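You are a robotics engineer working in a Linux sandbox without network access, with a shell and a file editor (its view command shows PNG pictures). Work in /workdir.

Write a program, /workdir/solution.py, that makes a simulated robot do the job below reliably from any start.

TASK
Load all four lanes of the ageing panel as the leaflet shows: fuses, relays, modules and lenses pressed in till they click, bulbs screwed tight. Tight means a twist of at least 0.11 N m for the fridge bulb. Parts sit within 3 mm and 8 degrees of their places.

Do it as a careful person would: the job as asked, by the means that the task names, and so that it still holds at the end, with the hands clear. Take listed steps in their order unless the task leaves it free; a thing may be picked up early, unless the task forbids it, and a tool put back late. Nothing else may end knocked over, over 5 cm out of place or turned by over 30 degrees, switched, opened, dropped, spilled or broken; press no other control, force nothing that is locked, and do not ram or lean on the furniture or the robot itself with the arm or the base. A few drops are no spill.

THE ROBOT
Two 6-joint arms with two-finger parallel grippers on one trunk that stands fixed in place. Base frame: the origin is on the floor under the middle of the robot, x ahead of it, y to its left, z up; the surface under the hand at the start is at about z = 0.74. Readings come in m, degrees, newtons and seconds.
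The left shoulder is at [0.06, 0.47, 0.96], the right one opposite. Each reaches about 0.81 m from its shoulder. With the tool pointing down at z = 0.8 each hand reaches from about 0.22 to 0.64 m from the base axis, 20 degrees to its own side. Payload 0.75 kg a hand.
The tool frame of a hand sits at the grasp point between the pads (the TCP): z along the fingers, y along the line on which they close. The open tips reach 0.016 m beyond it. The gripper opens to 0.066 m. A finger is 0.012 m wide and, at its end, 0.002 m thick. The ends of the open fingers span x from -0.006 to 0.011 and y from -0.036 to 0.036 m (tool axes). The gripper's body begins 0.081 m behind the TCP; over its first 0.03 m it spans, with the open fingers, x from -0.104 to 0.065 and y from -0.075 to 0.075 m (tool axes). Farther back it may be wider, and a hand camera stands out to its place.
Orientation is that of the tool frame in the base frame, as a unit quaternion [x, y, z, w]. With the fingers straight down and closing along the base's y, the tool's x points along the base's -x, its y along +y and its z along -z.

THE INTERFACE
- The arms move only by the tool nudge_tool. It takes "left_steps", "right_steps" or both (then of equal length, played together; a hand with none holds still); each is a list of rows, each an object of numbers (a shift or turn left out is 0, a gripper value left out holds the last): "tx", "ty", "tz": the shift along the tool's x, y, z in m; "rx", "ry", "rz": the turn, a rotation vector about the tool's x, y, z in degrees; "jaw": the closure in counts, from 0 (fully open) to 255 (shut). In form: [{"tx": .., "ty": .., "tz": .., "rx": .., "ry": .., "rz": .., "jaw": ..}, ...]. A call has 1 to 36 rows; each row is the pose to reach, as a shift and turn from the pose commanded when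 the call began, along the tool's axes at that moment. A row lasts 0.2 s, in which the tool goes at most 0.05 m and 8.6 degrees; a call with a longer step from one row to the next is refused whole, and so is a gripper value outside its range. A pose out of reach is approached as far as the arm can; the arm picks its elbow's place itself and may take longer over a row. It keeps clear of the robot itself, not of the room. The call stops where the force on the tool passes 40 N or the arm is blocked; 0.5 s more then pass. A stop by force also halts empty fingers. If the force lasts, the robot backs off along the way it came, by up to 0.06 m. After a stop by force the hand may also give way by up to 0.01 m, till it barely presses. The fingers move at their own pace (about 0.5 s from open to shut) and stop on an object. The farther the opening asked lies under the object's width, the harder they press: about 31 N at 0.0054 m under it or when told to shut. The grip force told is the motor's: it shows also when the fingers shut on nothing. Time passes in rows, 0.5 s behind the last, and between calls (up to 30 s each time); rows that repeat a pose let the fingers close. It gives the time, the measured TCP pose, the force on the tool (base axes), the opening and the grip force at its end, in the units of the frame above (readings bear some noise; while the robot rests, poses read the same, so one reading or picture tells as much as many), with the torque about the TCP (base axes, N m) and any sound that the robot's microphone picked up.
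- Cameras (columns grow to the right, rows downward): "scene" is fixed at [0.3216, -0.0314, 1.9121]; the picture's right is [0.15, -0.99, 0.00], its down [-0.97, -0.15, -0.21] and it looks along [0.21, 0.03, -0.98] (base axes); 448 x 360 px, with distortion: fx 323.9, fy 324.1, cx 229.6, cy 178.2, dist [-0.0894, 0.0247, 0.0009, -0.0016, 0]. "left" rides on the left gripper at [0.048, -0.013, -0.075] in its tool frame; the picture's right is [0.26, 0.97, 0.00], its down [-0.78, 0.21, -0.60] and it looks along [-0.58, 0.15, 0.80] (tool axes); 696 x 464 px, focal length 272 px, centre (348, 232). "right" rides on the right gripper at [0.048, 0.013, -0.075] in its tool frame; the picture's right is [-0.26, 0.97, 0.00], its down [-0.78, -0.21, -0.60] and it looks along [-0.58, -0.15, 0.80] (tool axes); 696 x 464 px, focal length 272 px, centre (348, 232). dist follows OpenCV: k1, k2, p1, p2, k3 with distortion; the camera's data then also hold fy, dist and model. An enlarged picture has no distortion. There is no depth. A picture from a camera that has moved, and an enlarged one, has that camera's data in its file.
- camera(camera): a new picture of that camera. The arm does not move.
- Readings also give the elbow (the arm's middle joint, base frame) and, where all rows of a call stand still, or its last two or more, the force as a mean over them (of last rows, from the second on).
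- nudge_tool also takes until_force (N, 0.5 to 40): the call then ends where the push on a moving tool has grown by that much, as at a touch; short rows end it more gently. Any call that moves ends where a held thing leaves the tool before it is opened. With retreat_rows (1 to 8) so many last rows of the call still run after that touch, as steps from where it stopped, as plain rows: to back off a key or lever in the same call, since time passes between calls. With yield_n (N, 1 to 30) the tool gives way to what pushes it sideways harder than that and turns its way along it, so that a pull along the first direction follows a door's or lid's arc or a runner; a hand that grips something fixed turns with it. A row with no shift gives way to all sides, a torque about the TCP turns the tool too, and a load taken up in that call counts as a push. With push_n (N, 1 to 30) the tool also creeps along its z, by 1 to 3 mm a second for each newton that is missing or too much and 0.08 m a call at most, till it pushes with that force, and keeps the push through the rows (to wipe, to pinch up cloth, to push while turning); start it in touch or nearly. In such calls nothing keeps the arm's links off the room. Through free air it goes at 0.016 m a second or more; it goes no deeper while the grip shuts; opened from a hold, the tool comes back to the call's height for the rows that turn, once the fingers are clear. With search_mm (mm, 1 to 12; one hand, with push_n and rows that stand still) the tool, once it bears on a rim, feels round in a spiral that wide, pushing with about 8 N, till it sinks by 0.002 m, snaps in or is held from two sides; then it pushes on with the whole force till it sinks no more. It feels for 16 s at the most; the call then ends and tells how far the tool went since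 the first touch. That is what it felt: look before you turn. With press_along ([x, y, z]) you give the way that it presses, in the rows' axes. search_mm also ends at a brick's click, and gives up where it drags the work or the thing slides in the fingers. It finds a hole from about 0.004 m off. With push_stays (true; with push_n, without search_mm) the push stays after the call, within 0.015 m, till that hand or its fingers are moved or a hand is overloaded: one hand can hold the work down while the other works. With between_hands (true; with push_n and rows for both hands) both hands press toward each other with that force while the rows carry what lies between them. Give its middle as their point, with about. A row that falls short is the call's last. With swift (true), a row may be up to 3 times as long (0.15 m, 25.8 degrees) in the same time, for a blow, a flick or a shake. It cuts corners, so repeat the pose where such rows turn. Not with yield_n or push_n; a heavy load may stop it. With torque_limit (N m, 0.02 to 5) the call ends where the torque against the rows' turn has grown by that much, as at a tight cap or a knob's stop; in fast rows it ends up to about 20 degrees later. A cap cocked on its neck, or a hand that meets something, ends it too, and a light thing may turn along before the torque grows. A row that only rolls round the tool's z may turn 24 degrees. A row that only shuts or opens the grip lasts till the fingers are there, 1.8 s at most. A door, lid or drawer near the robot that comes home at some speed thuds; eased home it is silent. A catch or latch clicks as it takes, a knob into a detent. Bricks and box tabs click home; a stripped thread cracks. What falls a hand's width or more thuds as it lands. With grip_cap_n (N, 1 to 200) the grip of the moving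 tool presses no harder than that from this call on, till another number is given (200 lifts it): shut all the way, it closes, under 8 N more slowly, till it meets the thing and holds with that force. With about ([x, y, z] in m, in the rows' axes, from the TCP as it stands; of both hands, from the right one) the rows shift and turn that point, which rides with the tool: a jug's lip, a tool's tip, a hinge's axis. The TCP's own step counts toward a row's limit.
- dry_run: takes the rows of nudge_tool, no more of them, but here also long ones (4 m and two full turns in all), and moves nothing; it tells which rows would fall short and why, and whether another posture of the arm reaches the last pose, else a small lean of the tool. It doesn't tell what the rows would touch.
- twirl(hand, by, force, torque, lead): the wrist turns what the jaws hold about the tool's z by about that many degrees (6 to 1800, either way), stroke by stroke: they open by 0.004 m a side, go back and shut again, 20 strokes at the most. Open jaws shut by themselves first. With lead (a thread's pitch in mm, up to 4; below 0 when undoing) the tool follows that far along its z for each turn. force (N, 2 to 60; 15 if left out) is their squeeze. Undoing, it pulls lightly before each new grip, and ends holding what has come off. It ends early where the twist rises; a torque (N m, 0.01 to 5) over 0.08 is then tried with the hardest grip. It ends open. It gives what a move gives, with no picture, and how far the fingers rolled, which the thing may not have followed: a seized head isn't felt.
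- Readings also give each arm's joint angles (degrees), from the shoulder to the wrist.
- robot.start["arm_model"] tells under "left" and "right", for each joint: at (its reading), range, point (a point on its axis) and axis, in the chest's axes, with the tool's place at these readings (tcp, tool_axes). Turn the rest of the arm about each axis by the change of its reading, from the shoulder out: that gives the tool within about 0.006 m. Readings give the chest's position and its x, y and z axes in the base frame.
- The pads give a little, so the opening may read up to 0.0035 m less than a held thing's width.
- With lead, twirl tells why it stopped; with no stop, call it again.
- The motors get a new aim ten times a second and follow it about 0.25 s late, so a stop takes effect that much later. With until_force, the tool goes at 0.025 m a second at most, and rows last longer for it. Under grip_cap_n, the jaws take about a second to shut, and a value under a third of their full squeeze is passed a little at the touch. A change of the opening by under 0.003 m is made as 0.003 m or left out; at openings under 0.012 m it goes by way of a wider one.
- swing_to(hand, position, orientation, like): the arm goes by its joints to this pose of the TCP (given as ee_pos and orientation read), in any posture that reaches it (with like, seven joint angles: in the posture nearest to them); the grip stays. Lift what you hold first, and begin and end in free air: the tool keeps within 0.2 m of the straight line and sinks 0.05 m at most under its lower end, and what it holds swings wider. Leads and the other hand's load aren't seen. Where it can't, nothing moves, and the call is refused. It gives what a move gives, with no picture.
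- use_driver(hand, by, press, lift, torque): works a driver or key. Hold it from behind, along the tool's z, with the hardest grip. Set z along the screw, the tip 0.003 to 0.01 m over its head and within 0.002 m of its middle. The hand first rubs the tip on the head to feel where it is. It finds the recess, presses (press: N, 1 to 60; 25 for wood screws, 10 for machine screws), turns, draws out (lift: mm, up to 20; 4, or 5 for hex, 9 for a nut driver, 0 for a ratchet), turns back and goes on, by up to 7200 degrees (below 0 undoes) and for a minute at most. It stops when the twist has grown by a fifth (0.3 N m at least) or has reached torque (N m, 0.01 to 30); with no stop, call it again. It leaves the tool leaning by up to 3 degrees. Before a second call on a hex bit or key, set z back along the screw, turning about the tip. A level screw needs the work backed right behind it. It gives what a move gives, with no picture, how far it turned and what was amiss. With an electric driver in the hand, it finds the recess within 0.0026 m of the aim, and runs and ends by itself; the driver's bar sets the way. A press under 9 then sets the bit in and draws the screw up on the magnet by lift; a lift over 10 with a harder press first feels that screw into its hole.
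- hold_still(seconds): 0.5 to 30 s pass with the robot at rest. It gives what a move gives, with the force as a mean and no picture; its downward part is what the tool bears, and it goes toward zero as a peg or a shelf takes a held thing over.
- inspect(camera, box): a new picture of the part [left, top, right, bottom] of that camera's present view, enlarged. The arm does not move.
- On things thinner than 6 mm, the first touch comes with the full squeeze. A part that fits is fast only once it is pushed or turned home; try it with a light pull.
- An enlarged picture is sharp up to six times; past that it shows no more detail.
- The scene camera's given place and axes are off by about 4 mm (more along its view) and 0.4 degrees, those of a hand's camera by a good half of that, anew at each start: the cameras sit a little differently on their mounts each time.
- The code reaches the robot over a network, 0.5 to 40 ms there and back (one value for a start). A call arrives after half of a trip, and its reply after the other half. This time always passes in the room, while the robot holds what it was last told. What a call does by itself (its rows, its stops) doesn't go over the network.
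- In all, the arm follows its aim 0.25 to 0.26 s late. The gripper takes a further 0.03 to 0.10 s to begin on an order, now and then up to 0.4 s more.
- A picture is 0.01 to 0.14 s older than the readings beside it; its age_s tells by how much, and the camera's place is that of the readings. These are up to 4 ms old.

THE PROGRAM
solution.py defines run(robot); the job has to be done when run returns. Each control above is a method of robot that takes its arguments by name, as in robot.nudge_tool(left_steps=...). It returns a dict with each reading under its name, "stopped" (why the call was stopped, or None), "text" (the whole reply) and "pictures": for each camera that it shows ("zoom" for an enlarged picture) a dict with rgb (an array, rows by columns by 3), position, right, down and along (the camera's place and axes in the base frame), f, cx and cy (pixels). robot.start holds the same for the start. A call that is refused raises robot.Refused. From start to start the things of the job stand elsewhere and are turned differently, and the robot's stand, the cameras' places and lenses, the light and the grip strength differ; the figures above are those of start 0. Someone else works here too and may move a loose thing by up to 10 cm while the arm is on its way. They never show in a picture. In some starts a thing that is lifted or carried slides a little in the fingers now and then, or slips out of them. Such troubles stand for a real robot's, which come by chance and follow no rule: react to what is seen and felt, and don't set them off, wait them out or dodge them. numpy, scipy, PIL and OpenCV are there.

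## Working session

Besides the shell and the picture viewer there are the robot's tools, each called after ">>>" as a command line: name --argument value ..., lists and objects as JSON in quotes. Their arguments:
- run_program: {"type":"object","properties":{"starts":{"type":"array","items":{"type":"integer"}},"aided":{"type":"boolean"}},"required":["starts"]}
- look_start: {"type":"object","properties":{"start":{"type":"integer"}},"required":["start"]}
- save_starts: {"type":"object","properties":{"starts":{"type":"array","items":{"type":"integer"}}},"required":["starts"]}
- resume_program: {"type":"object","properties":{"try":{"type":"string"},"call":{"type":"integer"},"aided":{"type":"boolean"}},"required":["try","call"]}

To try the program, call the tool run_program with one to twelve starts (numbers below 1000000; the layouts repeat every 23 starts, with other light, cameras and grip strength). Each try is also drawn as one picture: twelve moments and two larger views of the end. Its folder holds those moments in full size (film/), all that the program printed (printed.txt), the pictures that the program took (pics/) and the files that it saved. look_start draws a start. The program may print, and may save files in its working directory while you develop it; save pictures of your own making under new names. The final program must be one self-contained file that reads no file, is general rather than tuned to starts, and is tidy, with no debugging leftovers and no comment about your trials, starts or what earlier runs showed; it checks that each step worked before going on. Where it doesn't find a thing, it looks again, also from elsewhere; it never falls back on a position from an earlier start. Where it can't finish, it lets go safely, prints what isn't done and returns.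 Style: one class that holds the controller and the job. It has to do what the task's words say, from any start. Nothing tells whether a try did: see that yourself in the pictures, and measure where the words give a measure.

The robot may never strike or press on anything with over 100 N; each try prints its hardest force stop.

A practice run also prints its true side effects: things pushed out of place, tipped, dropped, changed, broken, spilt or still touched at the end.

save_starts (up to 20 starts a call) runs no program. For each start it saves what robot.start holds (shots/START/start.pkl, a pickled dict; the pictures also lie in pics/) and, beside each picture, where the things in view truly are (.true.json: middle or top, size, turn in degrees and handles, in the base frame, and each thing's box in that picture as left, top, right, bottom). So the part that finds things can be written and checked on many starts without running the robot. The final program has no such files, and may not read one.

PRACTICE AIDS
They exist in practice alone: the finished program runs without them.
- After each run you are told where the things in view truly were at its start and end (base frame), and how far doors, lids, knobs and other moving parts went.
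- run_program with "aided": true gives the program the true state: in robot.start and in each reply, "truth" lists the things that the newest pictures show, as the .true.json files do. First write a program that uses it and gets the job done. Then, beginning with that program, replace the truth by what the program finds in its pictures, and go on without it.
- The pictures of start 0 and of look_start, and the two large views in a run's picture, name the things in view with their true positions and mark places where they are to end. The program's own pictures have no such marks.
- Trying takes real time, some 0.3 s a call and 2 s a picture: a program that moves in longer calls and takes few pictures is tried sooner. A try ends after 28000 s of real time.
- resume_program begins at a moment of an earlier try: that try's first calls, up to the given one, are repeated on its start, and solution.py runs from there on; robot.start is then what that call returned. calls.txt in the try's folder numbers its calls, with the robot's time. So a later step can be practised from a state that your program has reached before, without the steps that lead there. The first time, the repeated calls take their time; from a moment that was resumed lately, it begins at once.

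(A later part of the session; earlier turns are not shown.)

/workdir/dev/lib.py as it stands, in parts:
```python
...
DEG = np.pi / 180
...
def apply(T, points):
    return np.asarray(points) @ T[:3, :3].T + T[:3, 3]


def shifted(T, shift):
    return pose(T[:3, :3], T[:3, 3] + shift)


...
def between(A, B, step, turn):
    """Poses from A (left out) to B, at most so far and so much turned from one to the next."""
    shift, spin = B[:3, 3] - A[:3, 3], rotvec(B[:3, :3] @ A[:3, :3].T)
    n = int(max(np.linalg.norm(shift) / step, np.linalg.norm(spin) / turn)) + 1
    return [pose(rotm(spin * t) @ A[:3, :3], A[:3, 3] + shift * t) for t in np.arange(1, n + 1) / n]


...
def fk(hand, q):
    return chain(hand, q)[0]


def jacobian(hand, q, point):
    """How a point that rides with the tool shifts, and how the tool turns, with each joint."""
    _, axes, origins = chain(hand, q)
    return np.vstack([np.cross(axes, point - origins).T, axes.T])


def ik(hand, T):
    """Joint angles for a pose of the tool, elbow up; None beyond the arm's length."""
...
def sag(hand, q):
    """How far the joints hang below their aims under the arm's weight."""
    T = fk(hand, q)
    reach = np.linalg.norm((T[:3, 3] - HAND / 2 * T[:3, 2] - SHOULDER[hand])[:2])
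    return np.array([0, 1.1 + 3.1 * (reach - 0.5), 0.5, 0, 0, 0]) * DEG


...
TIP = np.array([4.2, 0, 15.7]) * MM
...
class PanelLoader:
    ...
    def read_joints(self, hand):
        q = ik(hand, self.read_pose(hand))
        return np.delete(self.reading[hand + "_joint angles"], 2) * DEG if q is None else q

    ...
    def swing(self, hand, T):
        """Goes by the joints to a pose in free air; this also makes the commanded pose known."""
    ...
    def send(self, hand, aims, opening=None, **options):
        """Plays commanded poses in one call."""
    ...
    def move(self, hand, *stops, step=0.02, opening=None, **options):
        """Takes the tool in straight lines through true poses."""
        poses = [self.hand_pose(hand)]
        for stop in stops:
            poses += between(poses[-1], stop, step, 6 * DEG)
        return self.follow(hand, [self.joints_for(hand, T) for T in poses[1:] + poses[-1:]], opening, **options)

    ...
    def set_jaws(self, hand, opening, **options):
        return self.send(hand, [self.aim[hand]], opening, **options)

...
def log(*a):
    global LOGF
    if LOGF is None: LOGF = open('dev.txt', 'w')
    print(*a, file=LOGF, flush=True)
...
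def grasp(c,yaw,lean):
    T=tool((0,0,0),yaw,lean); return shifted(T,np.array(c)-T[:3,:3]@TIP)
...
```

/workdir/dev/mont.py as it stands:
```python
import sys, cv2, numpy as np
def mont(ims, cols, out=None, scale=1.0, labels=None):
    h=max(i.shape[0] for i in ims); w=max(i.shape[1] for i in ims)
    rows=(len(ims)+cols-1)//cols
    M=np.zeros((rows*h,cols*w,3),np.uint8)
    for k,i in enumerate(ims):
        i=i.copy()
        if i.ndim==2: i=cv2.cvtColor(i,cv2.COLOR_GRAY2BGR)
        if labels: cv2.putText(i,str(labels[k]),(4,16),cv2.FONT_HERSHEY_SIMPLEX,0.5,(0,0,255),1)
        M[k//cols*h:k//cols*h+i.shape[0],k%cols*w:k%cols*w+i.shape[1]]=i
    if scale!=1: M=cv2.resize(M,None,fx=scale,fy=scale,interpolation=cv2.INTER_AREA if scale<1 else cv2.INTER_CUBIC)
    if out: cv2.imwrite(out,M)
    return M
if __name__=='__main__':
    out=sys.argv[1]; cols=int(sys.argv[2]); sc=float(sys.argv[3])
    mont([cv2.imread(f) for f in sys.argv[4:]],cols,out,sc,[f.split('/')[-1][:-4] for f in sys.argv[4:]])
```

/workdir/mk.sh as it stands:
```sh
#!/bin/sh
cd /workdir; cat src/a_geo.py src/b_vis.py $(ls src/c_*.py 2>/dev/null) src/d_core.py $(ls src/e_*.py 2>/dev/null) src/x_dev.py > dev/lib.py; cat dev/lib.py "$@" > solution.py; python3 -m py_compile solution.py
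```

```bash
cd /workdir && cat src/b_vis.py
```

```text
# ---------------------------------------------------------------- shapes, in mm

def solid(corners, top, side=None):
    """A convex body from its corners, with the colours that it shows facing up and facing sideways."""
    V = np.array(corners, float) * MM
    hull = ConvexHull(V)
    planes, face = np.unique(hull.equations.round(6) + 0.0, axis=0, return_inverse=True)
    edges = [(*np.delete(triangle, k), face[i], face[j]) for i, triangle in enumerate(hull.simplices)
             for k, j in enumerate(hull.neighbors[i]) if i < j and face[i] != face[j]]
    middle = (V.min(0) + V.max(0)) / 2
    return Record(V=V, planes=planes, edges=np.array(edges), middle=middle,
                  radius=np.linalg.norm(V - middle, axis=1).max(), top=np.array(top, float),
                  side=0.68 * np.array(top) if side is None else np.array(side, float))


def model(solids):
    """Solids gathered into one thing, with the ends of all edges and the planes that meet there."""
    ends = [np.vstack([s.V[s.edges[:, k]] for s in solids]) for k in (0, 1)]
    faces = [np.vstack([s.planes[s.edges[:, k]] for s in solids]) for k in (2, 3)]
    return Record(solids=solids, ends=ends, faces=faces, sharp=(faces[0][:, :3] * faces[1][:, :3]).sum(1) < 0.8,
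                  middle=np.array([s.middle for s in solids]), radius=np.array([s.radius for s in solids]))


def box(x, y, z):
    """The corners of a box; a single number for x or y is a half width."""
    x, y = (np.array([-v, v]) if np.isscalar(v) else v for v in (x, y))
    return np.array([(a, b, c) for a in x for b in y for c in np.atleast_1d(z)], float)


def lathe(rings, sides=24):
    a = np.arange(sides) * 2 * np.pi / sides
    return np.vstack([np.c_[r * np.cos(a), r * np.sin(a), np.full(sides, z)] for r, z in rings])


def wall(outer, thick, height, crown, chamfer, run):
    """A wall across x with a chamfer on its inner side."""
    profile = [(outer, 0), (outer, height), (outer - crown, height), (outer - thick, height - chamfer),
               (outer - thick, 0)]
    return np.array([(x, y, z) for x, z in profile for y in run])


def frame(half_x, half_y, thick, *profile):
    """The four walls of a socket."""
    across = wall(half_x, thick, *profile, (-half_y, half_y))
    along = wall(half_y, thick, *profile, (thick - half_x, half_x - thick))[:, [1, 0, 2]]
    return [across, across * [-1, 1, 1], along, along * [1, -1, 1]]


LANES = (105, 35, -35, -105)
LAMP_X, RELAY_X, FUSE_X, MODULE_X = 77.04, 28.82, -13.12, -65.09


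def panel_model():
    """The bare panel, about the middle of the board's top."""
    solids = [solid(box(103.14, 149.85, (-2.64, 0)), (160, 72, 62)),
              solid(np.vstack([box(106.9, 154.75, (-26, -6.4)), box(103.15, 151, -2.64)]),
                    (200, 200, 205), (125, 130, 135))]
    for y in LANES:
        lamp, relay, fuse, module = (np.array([x, y, 0]) for x in (LAMP_X, RELAY_X, FUSE_X, MODULE_X))
        solids += [solid(box(13.86, 21.97, (0, 1.98)) + lamp, (240, 236, 226)),
                   solid(lathe([(13.54, 1), (13.54, 21.08)]) + lamp, (252, 250, 246), (178, 170, 162)),
                   solid(lathe([(7.12, 20), (7.12, 21.1)]) + lamp, (85, 62, 22), (85, 62, 22)),
                   solid(box((-68.96, 80.75), (y - 31.08, y - 27.92), (-1, 0.05)), (200, 115, 60), (200, 115, 60))]
        solids += [solid(w + relay, (185, 190, 200)) for w in frame(14.54, 17.56, 3.1, 8.9, 1.8, 2.43)]
        solids += [solid(w + module, (250, 245, 228), (195, 180, 155))
                   for w in frame(24.71, 15.72, 2.29, 5.2, 1.63, 1.63)]
        jaw = wall(10.39, 2.92, 13.76, 1.63, 2.8, (14.46, 23.55))
        for end in (1, -1):
            solids += [solid(w * [1, end, 1] + fuse, (205, 160, 60), (125, 55, 18))
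                       for w in (jaw, jaw * [-1, 1, 1], box(7.47, (14.46, 23.55), (0, 3.78)))]
            solids.append(solid(box(5.73, (26.42, 29.11), (0, 8.46)) * [1, end, 1] + fuse, (68, 68, 72), (35, 30, 30)))
    return model(solids)


FINGER = [np.array(corners) for corners in (
    [(-0.7, -0.1, 15.2), (-0.7, 0.8, 15.2), (9, 0.4, 16.3), (9, 1.3, 16.3), (-20.8, 5.5, -40.2), (-20.8, 22.5, -40.2),
     (20.4, 8.2, -40.2), (20.4, 25.3, -40.2), (-26.5, 7.1, -55.7), (-26.5, 24.1, -55.7), (23.6, 10.4, -55.7),
     (23.6, 27.4, -55.7)],
    [(-14, 7.9, -55.7), (-14, 24.9, -55.7), (-14, 9.8, -71.1), (-14, 26.9, -71.1), (20.2, 8.1, -39.1),
     (20.2, 25.1, -39.1), (29.6, 10, -49.3), (29.6, 27, -49.3), (29.6, 11.4, -60.8), (29.6, 28.4, -60.8),
     (14.2, 11.7, -71.1), (14.2, 28.7, -71.1)])]
TIP = np.array([4.2, 0, 15.7]) * MM


def finger_model(opening):
    """Both fingers in the tool's frame."""
    return model([solid((corners + [0, opening / 2 / MM, 0]) * [1, side, 1], (38, 40, 40), (38, 40, 40))
                  for side in (1, -1) for corners in FINGER])


# ---------------------------------------------------------------- laying shapes on pictures

TABLE_COLOUR = np.array([135.0, 180, 150])
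TONE_AXES = np.array([[0.2, 0.2, 0.2], [0.7, -0.7, 0], [0.4, 0.4, -0.8]])


def tone(rgb):
    """Lightness and two hues on a log scale, so that light and colour cast only shift them."""
    return (np.log(rgb + 12.0) @ TONE_AXES.T).astype(np.float32)


def project(view, points):
    return points[..., :2] / np.maximum(points[..., 2:], 1e-3) * view.f + view.centre


def rays_of(view, uv):
    return np.c_[(uv - view.centre) / view.f, np.ones(len(uv))]


def lookup(image, uv):
    flat = uv.reshape(-1, uv.shape[-2], 2).astype(np.float32)
    found = cv2.remap(image, flat, None, cv2.INTER_LINEAR, borderMode=cv2.BORDER_REPLICATE)
    return found.reshape(*uv.shape[:-1], -1)


def cast(view, uv, things):
    """Depth and colour at these pixels of things given as (model, pose in the camera's frame)."""
    rays = rays_of(view, uv)
    unit = rays / np.linalg.norm(rays, axis=1)[:, None]
    depth, colour = np.full(len(rays), np.inf), np.tile(TABLE_COLOUR, (len(rays), 1))
    for shape, T in things:
        R, eye, middles = T[:3, :3], inv(T)[:3, 3], apply(T, shape.middle)
        outside = (middles ** 2).sum(1) - shape.radius ** 2
        near = middles @ unit.T > np.where(outside > 0, np.sqrt(np.abs(outside)), -np.inf)[:, None]
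        for i in np.flatnonzero(near.any(1)):
            body, k = shape.solids[i], np.flatnonzero(near[i])
            normals = body.planes[:, :3] @ R.T
            slope = rays[k] @ normals.T
            slope[np.abs(slope) < 1e-12] = 1e-12
            t = -(body.planes[:, :3] @ eye + body.planes[:, 3]) / slope
            entries = np.where(slope < 0, t, -np.inf)
            face, entry = entries.argmax(1), entries.max(1)
            hit = (entry < np.where(slope > 0, t, np.inf).min(1)) & (entry > 0) & (entry < depth[k])
            depth[k[hit]] = entry[hit]
            upward = np.clip(normals[face[hit]] @ view.T[2, :3], 0, 1)
            colour[k[hit]] = body.side + upward[:, None] * (body.top - body.side)
    return depth, colour


def outline(view, shape, T, others, spacing=3.0, gap=1.3, most=900):
    """Points on a model's visible edges, with the step of tone to be expected across each."""
    eye = np.r_[inv(T)[:3, 3], 1]
    front = [planes @ eye > 0 for planes in shape.faces]
    shown = (front[0] != front[1]) | (front[0] & shape.sharp)
    A, B = (apply(T, end[shown]) for end in shape.ends)
    rough = np.linalg.norm(A - B, axis=1) / np.maximum((A[:, 2] + B[:, 2]) / 2, 0.05) * view.f
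    exact = np.linalg.norm(project(view, A) - project(view, B), axis=1)
    length = np.minimum(np.where(np.minimum(A[:, 2], B[:, 2]) > 0.02, exact, rough), 3000)
    stops = np.cumsum(length)
    at = np.arange(spacing / 2, stops[-1], spacing)
    k = np.searchsorted(stops, at)
    P = B[k] + ((stops[k] - at) / length[k])[:, None] * (A - B)[k]
    uv = project(view, P)
    keep = np.flatnonzero((P[:, 2] > 0.02) & ((uv > 3) & (uv < view.size - 4)).all(1))
    keep = keep[::1 + len(keep) // (4 * most)]
    k, P, uv = k[keep], P[keep], uv[keep]
    normal = (project(view, P + 1e-3 * (B - A)[k]) - uv)[:, ::-1] * [1, -1]
    normal /= np.linalg.norm(normal, axis=1)[:, None] + 1e-12
    depth, colour = cast(view, np.vstack([uv, uv + gap * normal, uv - gap * normal]), [(shape, T), *others])
    _, plus, minus = tone(colour).reshape(3, -1, 3)
    size = np.linalg.norm(plus - minus, axis=1)
    keep = np.flatnonzero((depth[:len(P)] > P[:, 2] - 0.15 * MM) & (size > 0.13))
    if len(keep) > most:
        keep = keep[np.linspace(0, len(keep) - 1, most).astype(int)]
    return Record(P=P[keep], uv=uv[keep], normal=normal[keep], size=size[keep],
                  step=(plus - minus)[keep] / size[keep, None])


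def agreement(seen, edge):
    """How well steps of tone in the picture agree with the expected ones, from 0 to 1."""
    along = np.maximum((seen * edge.step).sum(-1), 0)
    cos = along / (np.linalg.norm(seen, axis=-1) + 1e-6)
    return cos * cos * along / (along + 0.05 + 0.15 * edge.size)


def edge_marks(view, edge, reach):
    """For each point of an outline the likeliest offsets of its edge in the picture, and their weights."""
    offsets = np.arange(-reach - 2, reach + 3.0)
    line, tangent = edge.uv + offsets[:, None, None] * edge.normal, edge.normal[:, ::-1] * [1, -1]
    rgb = sum(lookup(view.rgb, line + k * tangent) for k in (-1.2, 0, 1.2)) / 3
    tones, slope = tone(rgb), np.linalg.norm(rgb[2:] - rgb[:-2], axis=-1)
    before, here, after = slope[:-2], slope[1:-1], slope[2:]
    weight = agreement(tones[4:] - tones[:-4], edge) * ((here > before) & (here >= after))
    weight *= np.clip(here / (0.03 * rgb[2:-2].mean(-1) + 2) - 1, 0, 1)
    at = offsets[2:-2, None] + 0.5 * (before - after) / np.minimum(before - 2 * here + after, -1e-6)
    best = np.argsort(-weight, axis=0)[:4]
    return np.take_along_axis(at, best, 0).T, np.take_along_axis(weight, best, 0).T


def edge_jacobian(view, edge):
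    """How far each point of an outline moves across its edge as the thing shifts and turns."""
    across = np.c_[edge.normal, -(edge.normal * edge.P[:, :2]).sum(1) / edge.P[:, 2]] * view.f / edge.P[:, 2:]
    return np.c_[across, np.cross(edge.P, across)]


def spread_at(T, shift, turn):
    """Ways in which a pose may be off, by so many mm and degrees along and about the axes of frame T."""
    size = mm_deg(shift, turn)
    return (adjoint(T) * size)[:, size > 0]


def search(view, shape, guess, spread, others, blurs=(5, 3, 1.8)):
    """The mix of the spread's columns under which the outline agrees best with the blurred picture."""
    rng, n = np.random.default_rng(0), spread.shape[1]
    best, mixes = np.zeros(n), rng.normal(size=(1500, n)) * 1.2
    mixes[0] = 0
    for blur in blurs:
        shift = exp6(spread @ best)
        edge = outline(view, shape, shift @ guess, others, spacing=4, gap=max(1.3, blur / 2), most=260)
        if len(edge.P) < 10:
            break
        image = tone(cv2.GaussianBlur(view.rgb, (0, 0), blur))
        points = apply(inv(shift), edge.P).astype(np.float32)
        J = edge_jacobian(view, edge) @ spread
        scatter = np.linalg.cholesky(np.linalg.inv(J.T @ J / len(J) / (0.5 * blur) ** 2 + 6 * np.eye(n)))
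        for _ in range(3):
            moves = (mixes @ spread.T).astype(np.float32)
            uv = project(view, points @ rotm(-moves[:, 3:]).astype(np.float32) + moves[:, None, :3])
            seen = lookup(image, uv + blur * edge.normal) - lookup(image, uv - blur * edge.normal)
            elite = mixes[np.argsort(0.002 * (mixes ** 2).sum(1) - agreement(seen, edge).mean(1))[:24]]
            best = elite[0]
            one, other = elite[rng.integers(24, size=(2, 400))]
            mixes = np.vstack([elite, elite[(24 * rng.random(400) ** 2).astype(int)]
                               + 0.4 * (one - other) * rng.random((400, 1))
                               + rng.normal(size=(400, n)) @ scatter.T / np.sqrt(n / 2)])
    return best


def fit(view, shape, guess, spread, others=(), wide=True):
    """Lays a model on a picture: its pose in the camera's frame and the share of its edges that were found."""
    n = spread.shape[1]
    mix = search(view, shape, guess, spread, others) if wide else np.zeros(n)
    for reach in (8, 4, 3):
        edge = outline(view, shape, exp6(spread @ mix) @ guess, others)
        if len(edge.P) < 12:
            return Record(T=guess, share=0.0, count=0, info=np.zeros((6, 6)), edge=edge)
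        at, weight = edge_marks(view, edge, reach)
        J6 = edge_jacobian(view, edge)
        J, change = J6 @ spread, np.zeros(n)
        for width in np.geomspace(reach / 2, max(0.6, reach / 6), 8):
            w = weight * np.exp(-0.5 * ((at - (J @ change)[:, None]) / width) ** 2)
            w *= min(1.0, 60 / len(J)) / (0.6 * width) ** 2 / (w.sum(1, keepdims=True) + 0.15)
            change = np.linalg.solve(J.T @ (J * w.sum(1)[:, None]) + np.eye(n), J.T @ (w * at).sum(1) - mix)
        mix = mix + change
    edge.hit = (weight * (np.abs(at - (J @ change)[:, None]) < 1.2)).max(1) > 0.25
    return Record(T=exp6(spread @ mix) @ guess, share=edge.hit.mean(), count=int(edge.hit.sum()),
                  info=J6.T @ (J6 * w.sum(1)[:, None]), edge=edge)
```

```bash
cd /workdir && cat src/d_core.py src/x_dev.py
```

```text
# The unknowns of the calibration: the panel's pose, the scene camera's error and each arm's errors.
PANEL, SCENE = slice(0, 6), slice(6, 12)
ARM = {hand: Record(joints=slice(k, k + 6), shift=slice(k + 6, k + 9), mount=slice(k + 9, k + 15))
       for hand, k in (("left", 12), ("right", 27))}
ARM_SPREAD = np.r_[np.array([1.2, 0.6, 0.6, 3, 1.2, 3]) * DEG, [MM] * 3, mm_deg(2, 0.2)]
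SPREAD = np.r_[mm_deg((15, 15, 1.0), (0.02, 0.02, 1.0)), mm_deg((4, 4, 8), 0.4), ARM_SPREAD, ARM_SPREAD]
PANEL_GUESS = pose(p=(0.535, -0.1, TABLE_Z + 0.026))
PARK = {hand: tool((0.27, -0.5 * side, 1.0)) for hand, side in SIDE.items()}


class PanelLoader:
    """Drives both arms and does the job."""

    def __init__(self, robot):
        self.robot = robot
        self.reading = robot.start
        self.aim = {hand: self.read_pose(hand) for hand in SIDE}
        self.errors = np.zeros(len(SPREAD))
        self.covariance = np.diag(SPREAD ** 2)
        self.sightings = []
        self.panel_shape = panel_model()

    # ------------------------------------------------------------ where things truly are

    def read_pose(self, hand):
        return pose(Rotation.from_quat(self.reading[hand + "_orientation"]).as_matrix(), self.reading[hand + "_ee_pos"])

    def read_joints(self, hand):
        q = ik(hand, self.read_pose(hand))
        return np.delete(self.reading[hand + "_joint angles"], 2) * DEG if q is None else q

    def opening(self, hand):
        return self.reading[hand + "_grip_width"]

    def hand_pose(self, hand, q=None):
        """The tool's true pose at these joint readings, or at the present ones."""
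        q = self.read_joints(hand) if q is None else q
        return shifted(fk(hand, q + self.errors[ARM[hand].joints]), self.errors[ARM[hand].shift])

    def joints_for(self, hand, T):
        """The joint readings at which the tool truly has this pose."""
        q = ik(hand, shifted(T, -self.errors[ARM[hand].shift]))
        return None if q is None else q - self.errors[ARM[hand].joints]

    def mount(self, hand):
        return MOUNT[hand] @ exp6(self.errors[ARM[hand].mount])

    def panel_pose(self):
        return PANEL_GUESS @ exp6(self.errors[PANEL])

    def camera_pose(self, view):
        """The true pose of a view's camera, and how it depends on the calibration."""
        J = np.zeros((6, len(SPREAD)))
        if view.camera == "scene":
            J[:, SCENE] = np.eye(6)
            return view.given @ exp6(self.errors[SCENE]), J
        arm = ARM[view.camera]
        T = self.hand_pose(view.camera, view.q) @ self.mount(view.camera)
        into_camera = np.kron(np.eye(2), T[:3, :3].T)
        J[:, arm.joints] = into_camera @ jacobian(view.camera, view.q + self.errors[arm.joints], T[:3, 3])
        J[:, arm.shift] = into_camera[:, :3]
        J[:, arm.mount] = np.eye(6)
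        return T, J

    def expected(self, view, thing):
        """Where the panel or the fingers should lie in a view's frame, and how that depends on the calibration."""
        if thing == "fingers":
            J = np.zeros((6, len(SPREAD)))
            J[:, ARM[view.camera].mount] = -np.eye(6)
            return inv(self.mount(view.camera)), J
        camera, J = self.camera_pose(view)
        T, J = inv(camera) @ self.panel_pose(), -J
        J[:, PANEL] = adjoint(T)
        return T, J

    def doubt(self, J):
        """The spread of a pose in a camera's frame that depends on the calibration in this way."""
        return np.linalg.cholesky(J @ self.covariance @ J.T + np.diag(mm_deg(0.3, 0.12) ** 2))

    def recalibrate(self):
        """Refits the calibration to all sightings of the panel and the fingers."""
        for _ in range(2):
            H, g = np.diag(SPREAD ** -2.0), -self.errors / SPREAD ** 2
            for s in self.sightings:
                T, J = self.expected(s.view, s.thing)
                miss = log6(s.T @ inv(T))
                weight = s.info / (1 + miss @ s.info @ miss / 25)
                H += J.T @ weight @ J
                g += J.T @ weight @ miss
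            self.covariance = np.linalg.inv(H)
            self.errors = self.errors + self.covariance @ g

    def sight(self, view, thing, others=()):
        """Finds the panel or the fingers in a view and lets that improve the calibration."""
        guess, J = self.expected(view, thing)
        shape = view.fingers[0][0] if thing == "fingers" else self.panel_shape
        found = fit(view, shape, guess, self.doubt(J), others)
        if found.share < 0.4 or found.count < 60:
            return None
        info = np.linalg.solve(np.eye(6) + found.info * mm_deg(0.15, 0.06) ** 2, found.info)
        place = Record(camera=view.camera, given=view.given, q=view.q)
        self.sightings.append(Record(view=place, thing=thing, T=found.T, info=info))
        self.recalibrate()
        view.T = self.camera_pose(view)[0]
        return found

    def look(self, camera, window=None):
        """A new picture, or an enlarged part of one, with the camera's true pose."""
        if window is None:
            picture = self.robot.camera(camera=camera)["pictures"][camera]
        else:
            picture = self.robot.inspect(camera=camera, box=window)["pictures"]["zoom"]
        rgb = np.asarray(picture["rgb"], np.float32)
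        axes = Rotation.from_matrix(np.transpose([picture[k] for k in ("right", "down", "along")])).as_matrix()
        view = Record(camera=camera, rgb=rgb, size=np.array(rgb.shape[1::-1]), f=picture["f"],
                      centre=np.array([picture["cx"], picture["cy"]]) - 0.5, given=pose(axes, picture["position"]),
                      q=None, fingers=[])
        if camera in SIDE:
            view.q = self.read_joints(camera)
            view.fingers = [(finger_model(self.opening(camera)), inv(self.mount(camera)))]
        view.T = self.camera_pose(view)[0]
        return view

    def look_down_at(self, point, half):
        """An enlarged picture from the scene camera that shows so much to each side of a point."""
        picture = self.robot.start["pictures"]["scene"]
        p = np.array([picture[k] for k in ("right", "down", "along")]) @ (np.asarray(point) - picture["position"])
        size = np.array(picture["rgb"].shape[1::-1])
        reach = np.minimum(half / p[2] * picture["f"] * size / size.min(), size / 2)
        middle = np.clip(p[:2] / p[2] * picture["f"] + [picture["cx"], picture["cy"]], reach, size - reach)
        return self.look("scene", [int(v) for v in np.r_[middle - reach, middle + reach]])

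    # ------------------------------------------------------------ moving

    def swing(self, hand, T):
        """Goes by the joints to a pose in free air; this also makes the commanded pose known."""
        q = self.joints_for(hand, T)
        q = q - sag(hand, q)
        aim = fk(hand, q)
        self.reading = self.robot.swing_to(hand=hand, position=aim[:3, 3].tolist(),
                                           orientation=Rotation.from_matrix(aim[:3, :3]).as_quat().tolist(),
                                           like=(np.insert(q, 2, 0) / DEG).tolist())
        self.aim[hand] = aim

    def send(self, hand, aims, opening=None, **options):
        """Plays commanded poses in one call."""
        rows = []
        for aim in aims:
            step = log6(inv(self.aim[hand]) @ aim) / [1, 1, 1, DEG, DEG, DEG]
            rows.append(dict(zip(("tx", "ty", "tz", "rx", "ry", "rz"), step.tolist())))
            if opening is not None:
                rows[-1]["jaw"] = float(np.clip(255 * (1 - opening / JAW_SPAN), 0, 255))
        self.reading = self.robot.nudge_tool(**{hand + "_steps": rows}, **options)
        self.aim[hand] = self.read_pose(hand) if self.reading["stopped"] else aims[-1]
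        return self.reading

    def follow(self, hand, path, opening=None, **options):
        """Runs through joint readings, each aim led ahead by the joints' sag and friction."""
        last, heading, aims = self.read_joints(hand), np.zeros(6), [self.aim[hand]]
        for q in path:
            heading = np.clip(heading + (q - last) / (0.15 * DEG), -1, 1)
            aims += between(aims[-1], fk(hand, q - sag(hand, q) + FRICTION * heading), 0.048, 8.4 * DEG)
            last = q
        for k in range(1, len(aims), 36):
            if self.send(hand, aims[k:k + 36], opening, **options)["stopped"]:
                break
        return self.reading

    def move(self, hand, *stops, step=0.02, opening=None, **options):
        """Takes the tool in straight lines through true poses."""
        poses = [self.hand_pose(hand)]
        for stop in stops:
            poses += between(poses[-1], stop, step, 6 * DEG)
        return self.follow(hand, [self.joints_for(hand, T) for T in poses[1:] + poses[-1:]], opening, **options)

    def align(self, hand, T, point, within=0.4 * MM, tries=6):
        """Brings a point that rides with the tool over its place, mostly by the waist and the wrist."""
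        for attempt in range(tries + 1):
            q, now = self.read_joints(hand), self.hand_pose(hand)
            miss = np.r_[apply(T, point) - apply(now, point), rotvec(T[:3, :3] @ now[:3, :3].T)]
            rough = abs(miss[2]) > 2 * MM or np.hypot(*miss[3:5]) > 1.3 * DEG
            if attempt == tries or not rough and np.hypot(*miss[:2]) < within and abs(miss[5]) < within / 0.04:
                return miss
            weight = 1 / mm_deg((0.2, 0.2, 0.5 if rough else 5), (0.5, 0.5, 0.3))
            stiff = 1 / (DEG * np.array([3, 3, 3, 3, 3, 3] if rough else [1, 0.01, 0.01, 1, 1, 1]))
            J = jacobian(hand, q, apply(fk(hand, q), point)) * weight[:, None]
            self.follow(hand, [q + np.linalg.solve(J.T @ J + np.diag(stiff ** 2), J.T @ (weight * miss))] * 2)

    def set_jaws(self, hand, opening, **options):
        return self.send(hand, [self.aim[hand]], opening, **options)

    def calibrate(self, hand):
        """Looks at the panel from several sides."""
        side = SIDE[hand]
        stands = {"right": [(-110, -90, 150, 0, 15), (-60, -150, 110, 70, 25), (-30, 20, 90, 10, 45),
                            (-110, 70, 75, 0, 25), (-20, 0, 80, 90, 35), (-60, -130, 80, -25, 20)],
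                  "left": [(-100, 150, 150, -20, 25), (-20, 180, 110, -90, 30), (-30, 130, 100, -10, 48),
                           (20, 150, 90, -50, 45)]}[hand]
        for x, y, z, yaw, lean in stands:
            self.swing(hand, self.panel_pose() @ tool(np.array([x, y, z]) * MM, yaw, lean))
            view = self.look(hand)
            panel = self.sight(view, "panel", view.fingers)
            self.sight(view, "fingers", [(self.panel_shape, inv(view.T) @ self.panel_pose())])

# ================= development only
import pickle, time, os
np.set_printoptions(precision=3, suppress=True, linewidth=220)
LOGF = None
VIEWS = []
def log(*a):
    global LOGF
    if LOGF is None: LOGF = open('dev.txt', 'w')
    print(*a, file=LOGF, flush=True)
def md(v): return (np.asarray(v) / mm_deg(1, 1)).round(2)
def extra(r):
    skip = ('left', 'right', 'chest', 'time')
    return ' / '.join(l for l in r['text'].split('\n') if not l.startswith(skip) or 'joints allow' not in l and ':' not in l[:24])
class Spy:
    def __init__(s, robot): s.r = robot; s.start = robot.start; s.Refused = robot.Refused; s.n = 0
    def __getattr__(s, name):
        def f(**k):
            r = getattr(s.r, name)(**k); s.n += 1
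            if name not in ('camera', 'inspect'):
                h = k.get('hand') or ('left' if 'left_steps' in k else 'right')
                o = {a: (np.round(b, 3).tolist() if isinstance(b, list) else b) for a, b in k.items() if 'steps' not in a and a not in ('hand', 'position', 'orientation', 'like')}
                log('   #%d' % s.n, name[:5], h[0], len(k.get(h + '_steps', [])), o or '', 't', r['time'], 'p', np.array(r[h + '_ee_pos']) * 1e3, 'F', r[h + '_force'], r[h + '_moment'], 'w', r[h + '_grip_width'], r[h + '_grip_force'], extra(r))
            return r
        return f
class Dev(PanelLoader):
    def __init__(s, robot): super().__init__(Spy(robot))
    def look(s, camera, window=None):
        v = super().look(camera, window); v.n = s.robot.n
        VIEWS.append({k: a for k, a in vars(v).items() if k not in ('rgb', 'fingers')} | {'opening': s.opening(camera) if camera in SIDE else 0, 'tag': getattr(s, 'tag', '')})
        return v
    def sight(s, view, thing, others=()):
        g = s.expected(view, thing)[0]; f = super().sight(view, thing, others)
        log('   sight', view.n, thing, None if f is None else ('%.2f %d' % (f.share, f.count), md(log6(f.T @ inv(g)))))
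        return f
    def save(s):
        pickle.dump(dict(views=VIEWS, errors=s.errors, cov=s.covariance, sightings=s.sightings), open('state.pkl', 'wb'))
    def begin(s, hands=SIDE):
        for h in SIDE: s.swing(h, PARK[h])
        s.sight(s.look_down_at(PANEL_GUESS[:3, 3], 0.19), 'panel')
        for h in hands:
            s.calibrate(h); s.swing(h, PARK[h])
        log('errors', s.errors / SPREAD, 'sd', np.sqrt(np.diag(s.covariance)) / SPREAD); log('panel', log6(s.panel_pose()) * 1e3)
    def lag(s, h):
        q = s.read_joints(h); return ((q - ik(h, s.aim[h]) - sag(h, q)) / DEG).round(2)
    def truth(s, name):
        return [t for t in s.robot.start['truth'] if t['name'] == name]

def grasp(c,yaw,lean):
    T=tool((0,0,0),yaw,lean); return shifted(T,np.array(c)-T[:3,:3]@TIP)
def run(robot):
    d=Dev(robot)
    try: go(d)
    finally: d.save()
```

```bash
cd /workdir && cat dev/e6.py; echo ------; cat dev/e7.py; echo -----; cat dev/rv.py dev/embed.py; cat runs/015_start0/dev.txt | cut -c1-330 | tail -50
```

```text
def go(d):
    d.begin(['left']); h='left'
    fuse=d.truth('banded fuse')[-1]; relay=d.truth('blue relay')[-1]
    for k,(t,P,zg,w,lean,X,zs,rim,yaw) in enumerate([(fuse,pose(rz(fuse['yaw']*DEG),np.array(fuse['centre'])-[0,0,0.007]),6,14,28,FUSE_X,3.78,10,-90),
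                                           (relay,pose(rz((relay['yaw']+90)*DEG),[*relay['centre'][:2],TABLE_Z]),26,28,40,RELAY_X,0,9,0)]):
        d.tag=t['name']; log('=====',t['name']); G=grasp([0,0,zg*MM],0,lean)
        d.swing(h,shifted(P@G,[-0.02,0,0.09])); d.look(h)
        d.move(h,shifted(P@G,[0,0,0.025]),opening=(w+14)*MM); d.look(h)
        d.move(h,P@G,step=0.008); log('miss',md(d.align(h,P@G,TIP,within=0.7*MM))); d.look(h)
        d.set_jaws(h,0); G1=inv(P)@d.hand_pose(h); d.look(h)
        d.move(h,shifted(P@G,[0,0,0.08])); d.look(h)
        seat=lambda: d.panel_pose()@pose(rz(yaw*DEG),np.array([X,LANES[0],zs])*MM)
        G1[1,3]=0; G1[:3,:3]=G[:3,:3]
        d.move(h,shifted(seat()@G1,[0,0,0.05])); v=d.look(h); d.sight(v,'panel',v.fingers); S=seat()
        A=shifted(S@G1,[0,0,(rim+3)*MM]); d.move(h,A,step=0.008); log('miss',md(d.align(h,A,inv(G1)[:3,3]))); d.look(h)
        rel=lambda: log('rel',md(log6(inv(S)@d.hand_pose(h)@inv(G1))),'lag',d.lag(h))
        rel()
        for z in (rim,rim-3,rim-6,0,-3,-6,-10,-14,-18):
            r=d.follow(h,[d.joints_for(h,shifted(S@G1,[0,0,z*MM]))]*2); rel()
            if 'heard' in r['text']: log(list(r)); break
        d.look(h)
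        d.set_jaws(h,(w+10)*MM); rel(); d.look(h)
        d.move(h,shifted(S@G1,[0,0,0.06])); rel(); d.look(h)
    d.tag='bulb'
    d.swing(h,tool([0.55,0.24,0.9],0,40)); d.set_jaws(h,JAW_SPAN); r=d.robot.camera(camera=h); VIEWS.append(dict(n=-1,camera='x'))
    bulbs=[t for t in r['truth'] if 'bulb' in t['name']]; log(bulbs)
    t=min(bulbs,key=lambda t:t['centre'][1]); P=pose(p=[*t['centre'][:2],t['foot_top_z'][0]]); G=grasp([0,0,0.045],0,50)
    d.move(h,shifted(P@G,[-0.04,0,0.04]),opening=0.045); d.look(h)
    d.move(h,P@G,step=0.008); log('miss',md(d.align(h,P@G,TIP,within=0.7*MM))); d.look(h)
    d.set_jaws(h,0,grip_cap_n=15); G1=inv(P)@d.hand_pose(h); d.look(h); G1[1,3]=0; G1[:3,:3]=G[:3,:3]
    d.move(h,shifted(P@G,[0,0,0.03]),step=0.008); d.look(h); d.move(h,shifted(P@G,[-0.03,0,0.08])); d.look(h)
    seat=lambda: d.panel_pose()@pose(rz(-15*DEG),np.array([LAMP_X,LANES[0],21])*MM)
    d.move(h,shifted(seat()@G1,[0,0,0.03])); v=d.look(h); d.sight(v,'panel',v.fingers); S=seat()
    A=shifted(S@G1,[0,0,3*MM]); d.move(h,A,step=0.008); log('miss',md(d.align(h,A,inv(G1)[:3,3]))); d.look(h)
    rel=lambda: log('rel',md(log6(inv(S)@d.hand_pose(h)@inv(G1))),'lag',d.lag(h))
    for z in (0,-3,-6,-9,-12,-15,-18,-21):
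        r=d.follow(h,[d.joints_for(h,shifted(S@G1,[0,0,z*MM]))]*2); rel()
        if r['left_force'][2]>9: break
    d.look(h); d.look_down_at(S[:3,3],0.08)
    pickle.dump((S,G1,d.aim,d.errors),open('b.pkl','wb'))
------
def go(d):
    restore(d); h='left'
    d.swing(h,shifted(d.hand_pose(h),[0,0,0.01]))
    for X,top,yaw,lean,gap in ((RELAY_X,38.5,0,40,0),(FUSE_X,19,-90,28,0.007)):
        c=apply(d.panel_pose(),np.array([X,LANES[0],top])*MM); T=grasp(c+[0,0,0.003],yaw,lean)
        d.move(h,shifted(T,[0,0,0.05]),opening=gap); d.move(h,shifted(T,[0,0,0.004]),step=0.008); log(md(d.align(h,shifted(T,[0,0,0.004]),TIP,within=MM,tries=2))); d.look(h)
        rel=lambda: log('tip',md(np.r_[apply(d.hand_pose(h),TIP)-c,0,0,0])[:3],'lag',d.lag(h))
        for f in (10,18,24,30):
            r=d.send(h,[d.aim[h]]*10,push_n=f,press_along=(d.aim[h][:3,:3].T@-UP).tolist()); log(r['text'][-250:].replace('\n','/')); d.aim[h]=d.read_pose(h); rel()
            if 'heard' in r['text']: log(list(r)); break
        d.look(h); d.send(h,[shifted(d.aim[h],[0,0,z]) for z in (0.02,0.04)]); rel(); d.swing(h,shifted(T,[0,0,0.05])); d.look(h)
    d.tag='bulb'
    d.swing(h,tool([0.45,0.24,0.92],0,40)); d.set_jaws(h,JAW_SPAN); d.look_down_at([0.66,0.22,0.78],0.1); r=d.robot.hold_still(seconds=0.5)
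    bulbs=[t for t in r['truth'] if 'bulb' in t['name']]; log(bulbs)
    t=min(bulbs,key=lambda t:t['centre'][1]); P=pose(p=[*t['centre'][:2],t['foot_top_z'][0]]); G=grasp([0,0,0.045],0,50)
    d.move(h,shifted(P@G,[-0.04,0,0.04]),opening=0.045); d.look(h)
    d.move(h,P@G,step=0.008); log('miss',md(d.align(h,P@G,TIP,within=0.7*MM))); d.look(h)
    d.set_jaws(h,0,grip_cap_n=15); G1=inv(P)@d.hand_pose(h); d.look(h); G1[1,3]=0; G1[:3,:3]=G[:3,:3]
    d.move(h,shifted(P@G,[0,0,0.03]),step=0.008); d.look(h); d.move(h,shifted(P@G,[-0.03,0,0.08])); d.look(h)
    seat=lambda: d.panel_pose()@pose(rz(-15*DEG),np.array([LAMP_X,LANES[0],21])*MM)
    d.move(h,shifted(seat()@G1,[0,0,0.03])); v=d.look(h); d.sight(v,'panel',v.fingers); S=seat()
    A=shifted(S@G1,[0,0,5*MM]); d.move(h,A,step=0.008); log('miss',md(d.align(h,A,inv(G1)[:3,3],tries=2))); d.look(h)
    rel=lambda: log('rel',md(log6(inv(S)@d.hand_pose(h)@inv(G1))),'lag',d.lag(h))
    for z in (0,-3,-6,-9,-12,-15,-18,-21):
        r=d.follow(h,[d.joints_for(h,shifted(S@G1,[0,0,z*MM]))]*2); rel()
        if r['left_force'][2]>7: break
    d.look(h); d.look_down_at(S[:3,3],0.08)
    pickle.dump((S,G1,d.aim,d.errors),open('b.pkl','wb'))
-----
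import sys,glob,os; sys.path.insert(0,os.path.dirname(__file__))
from lib import *
from mont import mont
def find(run):
    if os.path.isdir(str(run)): return run
    if run in('last',None): return sorted(glob.glob('/workdir/runs/*'))[-1]
    a=str(run).split(':'); return sorted(glob.glob('/workdir/runs/%03d_*%s'%(int(a[0]),'start'+a[1] if len(a)>1 else '')))[-1]
class Fake:
    def __init__(s): s.start=pickle.load(open('/workdir/shots/0/start.pkl','rb'))
def load(run):
    R=find(run); S=pickle.load(open(R+'/state.pkl','rb')); fs=sorted(glob.glob(R+'/pics/*.png'),key=lambda f:int(os.path.basename(f).split('_')[0])); fs=fs[len(fs)-len(S["views"]):]
    d=PanelLoader(Fake()); d.errors=S['errors']; d.covariance=S['cov']; d.sightings=S['sightings']; d.V={}; d.S=S
    for v,f in zip(S['views'],fs): v=Record(**v); v.file=f; d.V[v.n]=v
    return d
def get(d,n,final=True):
    v=Record(**vars(d.V[n])); v.rgb=cv2.imread(v.file)[...,::-1].astype(np.float32)
    v.fingers=[(finger_model(v.opening),inv(d.mount(v.camera)))] if v.camera in SIDE else []
    if final: v.T=d.camera_pose(v)[0]
    return v
def draw(view,res,scale=1):
    im=np.clip(view.rgb[...,::-1],0,255).astype(np.uint8).copy()
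    if scale!=1: im=cv2.resize(im,None,fx=scale,fy=scale,interpolation=cv2.INTER_CUBIC)
    for r in res:
        uv=(r.edge.uv+0.5)*scale-0.5
        for p,h in zip(uv,getattr(r.edge,'hit',np.zeros(len(uv)))):
            cv2.circle(im,(int(p[0]*16),int(p[1]*16)),14,(255,255,0) if h else (255,0,255),-1,cv2.LINE_AA,4)
    return im
if __name__=='__main__':
    # rv.py run cols scale [crop] n n n
    d=load(sys.argv[1]); a=sys.argv[4:]; crop=a and a[0]=='c'; a=a[1:] if crop else a; ims=[]; ns=[]
    for n in map(int,a):
        n=min(d.V,key=lambda k:abs(k-n-0.1)); im=cv2.imread(d.V[n].file); ns.append(n)
        if crop and d.V[n].camera in SIDE: im=im[40:340,148:548]
        ims.append(im)
    mont(ims,int(sys.argv[2]),'/workdir/v/a.png',float(sys.argv[3]),ns)
import sys,base64,zlib; sys.path.insert(0,'/workdir/dev')
from rv import *
S=pickle.load(open(find(sys.argv[1])+'/state.pkl','rb')); S['views']=[]
print('import base64,zlib\nOLD=pickle.loads(zlib.decompress(base64.b64decode(%r)))'%base64.b64encode(zlib.compress(pickle.dumps(S))))
print("def restore(d): d.errors=OLD['errors']; d.covariance=OLD['cov']; d.sightings=OLD['sightings']")
   #1 swing l 0  t 81.5 p [555.3   7.  868.4] F [-1.0, 2.1, -2.1] [-0.09, -0.04, -0.09] w 0.038 0.0 
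   #2 nudge l 2  t 82.4 p [557.1   5.  874.1] F [-1.1, 1.1, 1.8] [0.03, 0.08, 0.06] w 0.0 24.4 
   #3 nudge l 8  t 84.6 p [555.9   5.9 825.6] F [-3.5, 5.2, 2.5] [0.11, 0.12, 0.09] w 0.0 23.7 
   #4 nudge l 2  t 85.5 p [556.7   4.1 825.7] F [-3.4, 4.2, -1.4] [-0.1, -0.03, -0.08] w 0.0 24.1 
[-0.24  0.41 -0.01  0.25  0.07  0.14]
   #6 nudge l 10 {'push_n': 10, 'press_along': [0.679, -0.007, 0.735]} t 88.1 p [563.    0.5 822.7] F [-3.8, 6.4, 10.3] [0.06, 0.05, 0.14] w 0.0 24.2 
 -26.8, 0.0, 127.3, 0.0, 79.6, -8.2]/right_elbow: [-0.0211, -0.4581, 1.2551]/left joints allow a turn about the tool's z of: [240.0, -100.0]/chest position: [-0.0001, 0.0, 0.9599]/chest axes: [[1.0, 0.0, 0.0002], [0.0, 1.0, 0.0], [-0.0002, 0.0, 1.0]]
tip [ 7.27 -4.18  4.3 ] lag [ 0.   -1.53 -0.5   0.    0.    0.  ]
   #7 nudge l 10 {'push_n': 18, 'press_along': [0.689, -0.009, 0.725]} t 90.6 p [569.4  -2.  821.2] F [4.6, -3.8, 17.3] [0.05, 0.06, 0.13] w 0.0 24.3 
 -26.8, 0.0, 127.3, 0.0, 79.6, -8.2]/right_elbow: [-0.0211, -0.4581, 1.2551]/left joints allow a turn about the tool's z of: [240.0, -100.0]/chest position: [-0.0002, 0.0, 0.9599]/chest axes: [[1.0, 0.0, 0.0002], [0.0, 1.0, 0.0], [-0.0002, 0.0, 1.0]]
tip [14.14 -6.88  3.03] lag [ 0.   -1.54 -0.5   0.    0.    0.  ]
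   #8 nudge l 10 {'push_n': 24, 'press_along': [0.707, 0.012, 0.707]} t 92.3 p [573.4  -3.4 819.4] F [10.3, -10.1, 21.7] [-0.04, 0.04, 0.09] w 0.0 24.0 left hand out of reach, approached as far as the arm can: row 6 (row 6: joint 2 at its end (1 is at the shoulder); short by 0.0 m and 0.0 degrees)
, -26.8, 0.0, 127.3, 0.0, 79.6, -8.2]/right_elbow: [-0.0211, -0.4581, 1.2551]/left joints allow a turn about the tool's z of: [10.0, -100.0]/chest position: [-0.0003, 0.0, 0.9599]/chest axes: [[1.0, 0.0, 0.0003], [0.0, 1.0, 0.0], [-0.0003, 0.0, 1.0]]
tip [18.6  -8.35  1.44] lag [ 0.   -1.55 -0.5   0.    0.    0.  ]
   #9 nudge l 10 {'push_n': 30, 'press_along': [0.726, 0.028, 0.688]} t 93.5 p [574.9  -3.4 819.1] F [11.7, -12.7, 24.2] [-0.07, 0.01, 0.08] w 0.0 24.2 left hand out of reach, approached as far as the arm can: row 2 (row 2: joint 2 at its end (1 is at the shoulder); short by 0.0 m and 0.0 degrees)
2, -26.8, 0.0, 127.3, 0.0, 79.6, -8.2]/right_elbow: [-0.0211, -0.4581, 1.2551]/left joints allow a turn about the tool's z of: [0.0, -100.0]/chest position: [-0.0003, 0.0, 0.9599]/chest axes: [[1.0, 0.0, 0.0004], [0.0, 1.0, 0.0], [-0.0004, 0.0, 1.0]]
tip [20.31 -8.39  1.26] lag [ 0.   -1.55 -0.5   0.    0.    0.  ]
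   #11 nudge l 2  t 94.4 p [568.1   2.3 821.3] F [7.2, -6.2, 9.3] [-0.09, -0.19, -0.11] w 0.0 24.3 
tip [12.63 -2.42  3.01] lag [ 0.04  1.27 -0.23  0.95  0.55  0.03]
   #12 swing l 0  t 95.3 p [555.7   6.4 858.8] F [1.1, -2.2, -4.0] [-0.03, -0.12, -0.1] w 0.0 24.0 
   #14 nudge l 17  t 99.3 p [520.2  10.9 850.1] F [-11.6, 9.2, 0.5] [-0.06, -0.17, 0.07] w 0.0061 0.1 
   #15 nudge l 8  t 101.4 p [518.6  12.  800.1] F [-10.8, 8.2, 2.4] [0.05, -0.06, -0.02] w 0.0061 0.0 
   #16 nudge l 2  t 102.4 p [520.3  10.7 800.1] F [8.4, -6.4, -1.6] [0.16, 0.09, -0.07] w 0.0061 0.0 
   #17 nudge l 2  t 103.3 p [520.3  10.5 800.1] F [0.5, -1.0, -0.9] [-0.05, -0.15, 0.04] w 0.0061 0.1 
[-0.97 -0.71  1.64  0.32  0.64  0.02]
   #19 nudge l 10 {'push_n': 10, 'press_along': [0.467, -0.049, 0.883]} t 105.9 p [524.1   6.7 799.8] F [-4.2, 4.8, 12.4] [0.19, 0.26, -0.09] w 0.0064 1.7 
0, 127.3, 0.0, 79.6, -8.2]/right_elbow: [-0.0211, -0.4581, 1.2551]/left joints allow a turn about the tool's z of: [110.0, -230.0]/chest position: [-0.0002, 0.0001, 0.9599]/chest axes: [[1.0, 0.0, 0.0003], [0.0, 1.0, -0.0001], [-0.0003, 0.0001, 1.0]]
tip [ 5.23 -3.38  5.27] lag [ 0.   -1.48 -0.5   0.    0.    0.  ]
   #20 nudge l 10 {'push_n': 18, 'press_along': [0.47, -0.047, 0.881]} t 108.4 p [526.5   4.8 799.7] F [-9.0, 8.7, 19.6] [0.16, 0.27, -0.02] w 0.0067 2.8 
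0, 127.3, 0.0, 79.6, -8.2]/right_elbow: [-0.0211, -0.4581, 1.2551]/left joints allow a turn about the tool's z of: [110.0, -230.0]/chest position: [-0.0004, 0.0001, 0.9599]/chest axes: [[1.0, 0.0, 0.0005], [0.0, 1.0, -0.0002], [-0.0005, 0.0002, 1.0]]
tip [ 7.79 -5.41  5.28] lag [ 0.   -1.48 -0.5   0.    0.    0.  ]
   #21 nudge l 10 {'push_n': 24, 'press_along': [0.481, -0.053, 0.875]} t 110.9 p [538.3   9.2 779.3] F [-10.1, 11.9, 24.2] [0.27, 0.22, -0.05] w 0.0049 0.1 
0, 127.3, 0.0, 79.6, -8.2]/right_elbow: [-0.0211, -0.4581, 1.2551]/left joints allow a turn about the tool's z of: [110.0, -240.0]/chest position: [-0.0004, 0.0001, 0.9599]/chest axes: [[1.0, 0.0, 0.0005], [0.0, 1.0, -0.0002], [-0.0005, 0.0002, 1.0]]
tip [ 20.3   -1.07 -15.04] lag [ 0.   -1.49 -0.5   0.    0.    0.  ]
   #22 nudge l 10 {'push_n': 30, 'press_along': [0.493, -0.074, 0.867]} t 112.7 p [538.3   7.2 778.3] F [0.0, 1.1, 2.5] [-0.01, -0.18, 0.08] w 0.0035 0.1 stops so far: 1, the hardest at 40 N / stopped in row 7 (left hand): the force on the tool passed its limit at 40 N (the readings are from after the stop); the commanded pose i
002], [0.0001, 1.0, -0.0001], [-0.0002, 0.0001, 1.0]]/stops so far: 1, the hardest at 40 N/stopped in row 7 (left hand): the force on the tool passed its limit at 40 N (the readings are from after the stop); the commanded pose is now the measured one
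tip [ 20.44  -3.17 -15.95] lag [ 0.   -1.49 -0.5   0.    0.    0.  ]
   #24 nudge l 2  t 113.6 p [535.8   9.1 804.2] F [9.9, -7.3, -4.0] [-0.11, -0.1, 0.08] w 0.0041 0.1 stops so far: 1, the hardest at 40 N
tip [17.49 -1.27  9.94] lag [-0.03 -0.78  0.67  0.44 -1.01 -0.61]
   #25 swing l 0  t 114.5 p [517.7  11.3 835. ] F [3.4, -3.4, -4.1] [-0.16, -0.12, 0.04] w 0.0041 0.1 stops so far: 1, the hardest at 40 N
   #27 swing l 0  t 117.0 p [452.6 241.6 916.2] F [5.8, -5.3, -2.5] [0.08, 0.06, 0.13] w 0.0041 0.0 stops so far: 1, the hardest at 40 N
   #28 nudge l 1  t 118.2 p [451.8 241.5 915.4] F [2.8, -1.2, -3.2] [-0.09, -0.07, -0.13] w 0.0661 0.1 stops so far: 1, the hardest at 40 N
```

View /workdir/start0/pics/000_scene.png

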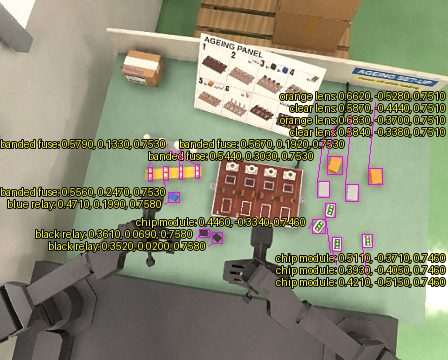

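```bash
cd /workdir && cat > dev/e8.py <<'EOF'
def go(d):
    rng=np.random.default_rng(1); out=[]
    K0=np.array([60,200,200,20,37,10.])
    for h,p,yaw,lean in (('left',(0.33,0.42,0.78),-20,25),('right',(0.33,-0.16,0.78),30,35)):
        T=grasp(p,yaw,lean); d.swing(h,shifted(T,[0,0,0.08])); d.set_jaws(h,0); d.move(h,T)
        def rec(tag):
            r=d.reading; out.append(dict(h=h,tag=tag,aim=ik(h,d.aim[h]),q=d.read_joints(h),F=np.r_[r[h+'_force'],r[h+'_moment']],stop=r['stopped']))
        for k in range(12):
            d.send(h,[fk(h,d.read_joints(h)-sag(h,d.read_joints(h))+rng.normal(size=6)*0.8*DEG*[1,0.5,0.5,1,1,1])]*3); rec('free')
        d.move(h,T)
        for k in range(20):
            r=d.move(h,shifted(T,[0,0,-0.004*(k+1)]))
            if r[h+'_force'][2]>8: break
        q0=d.read_joints(h)
        for k in range(30):
            q=d.read_joints(h); J=jacobian(h,q,apply(fk(h,q),TIP))
            fz=rng.uniform(8,28); F=np.r_[rng.normal(size=2)*0.2*fz,-fz,0,0,0]
            aim=fk(h,q0-sag(h,q)+J.T@F/K0); d.send(h,between(d.aim[h],aim,0.01,2*DEG)+[aim]*2); rec('press'); log(F.round(1))
        d.move(h,shifted(T,[0,0,0.05]))
    pickle.dump(out,open('k.pkl','wb'))
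EOF
./mk.sh dev/e8.py
```

```text
(no output)
```

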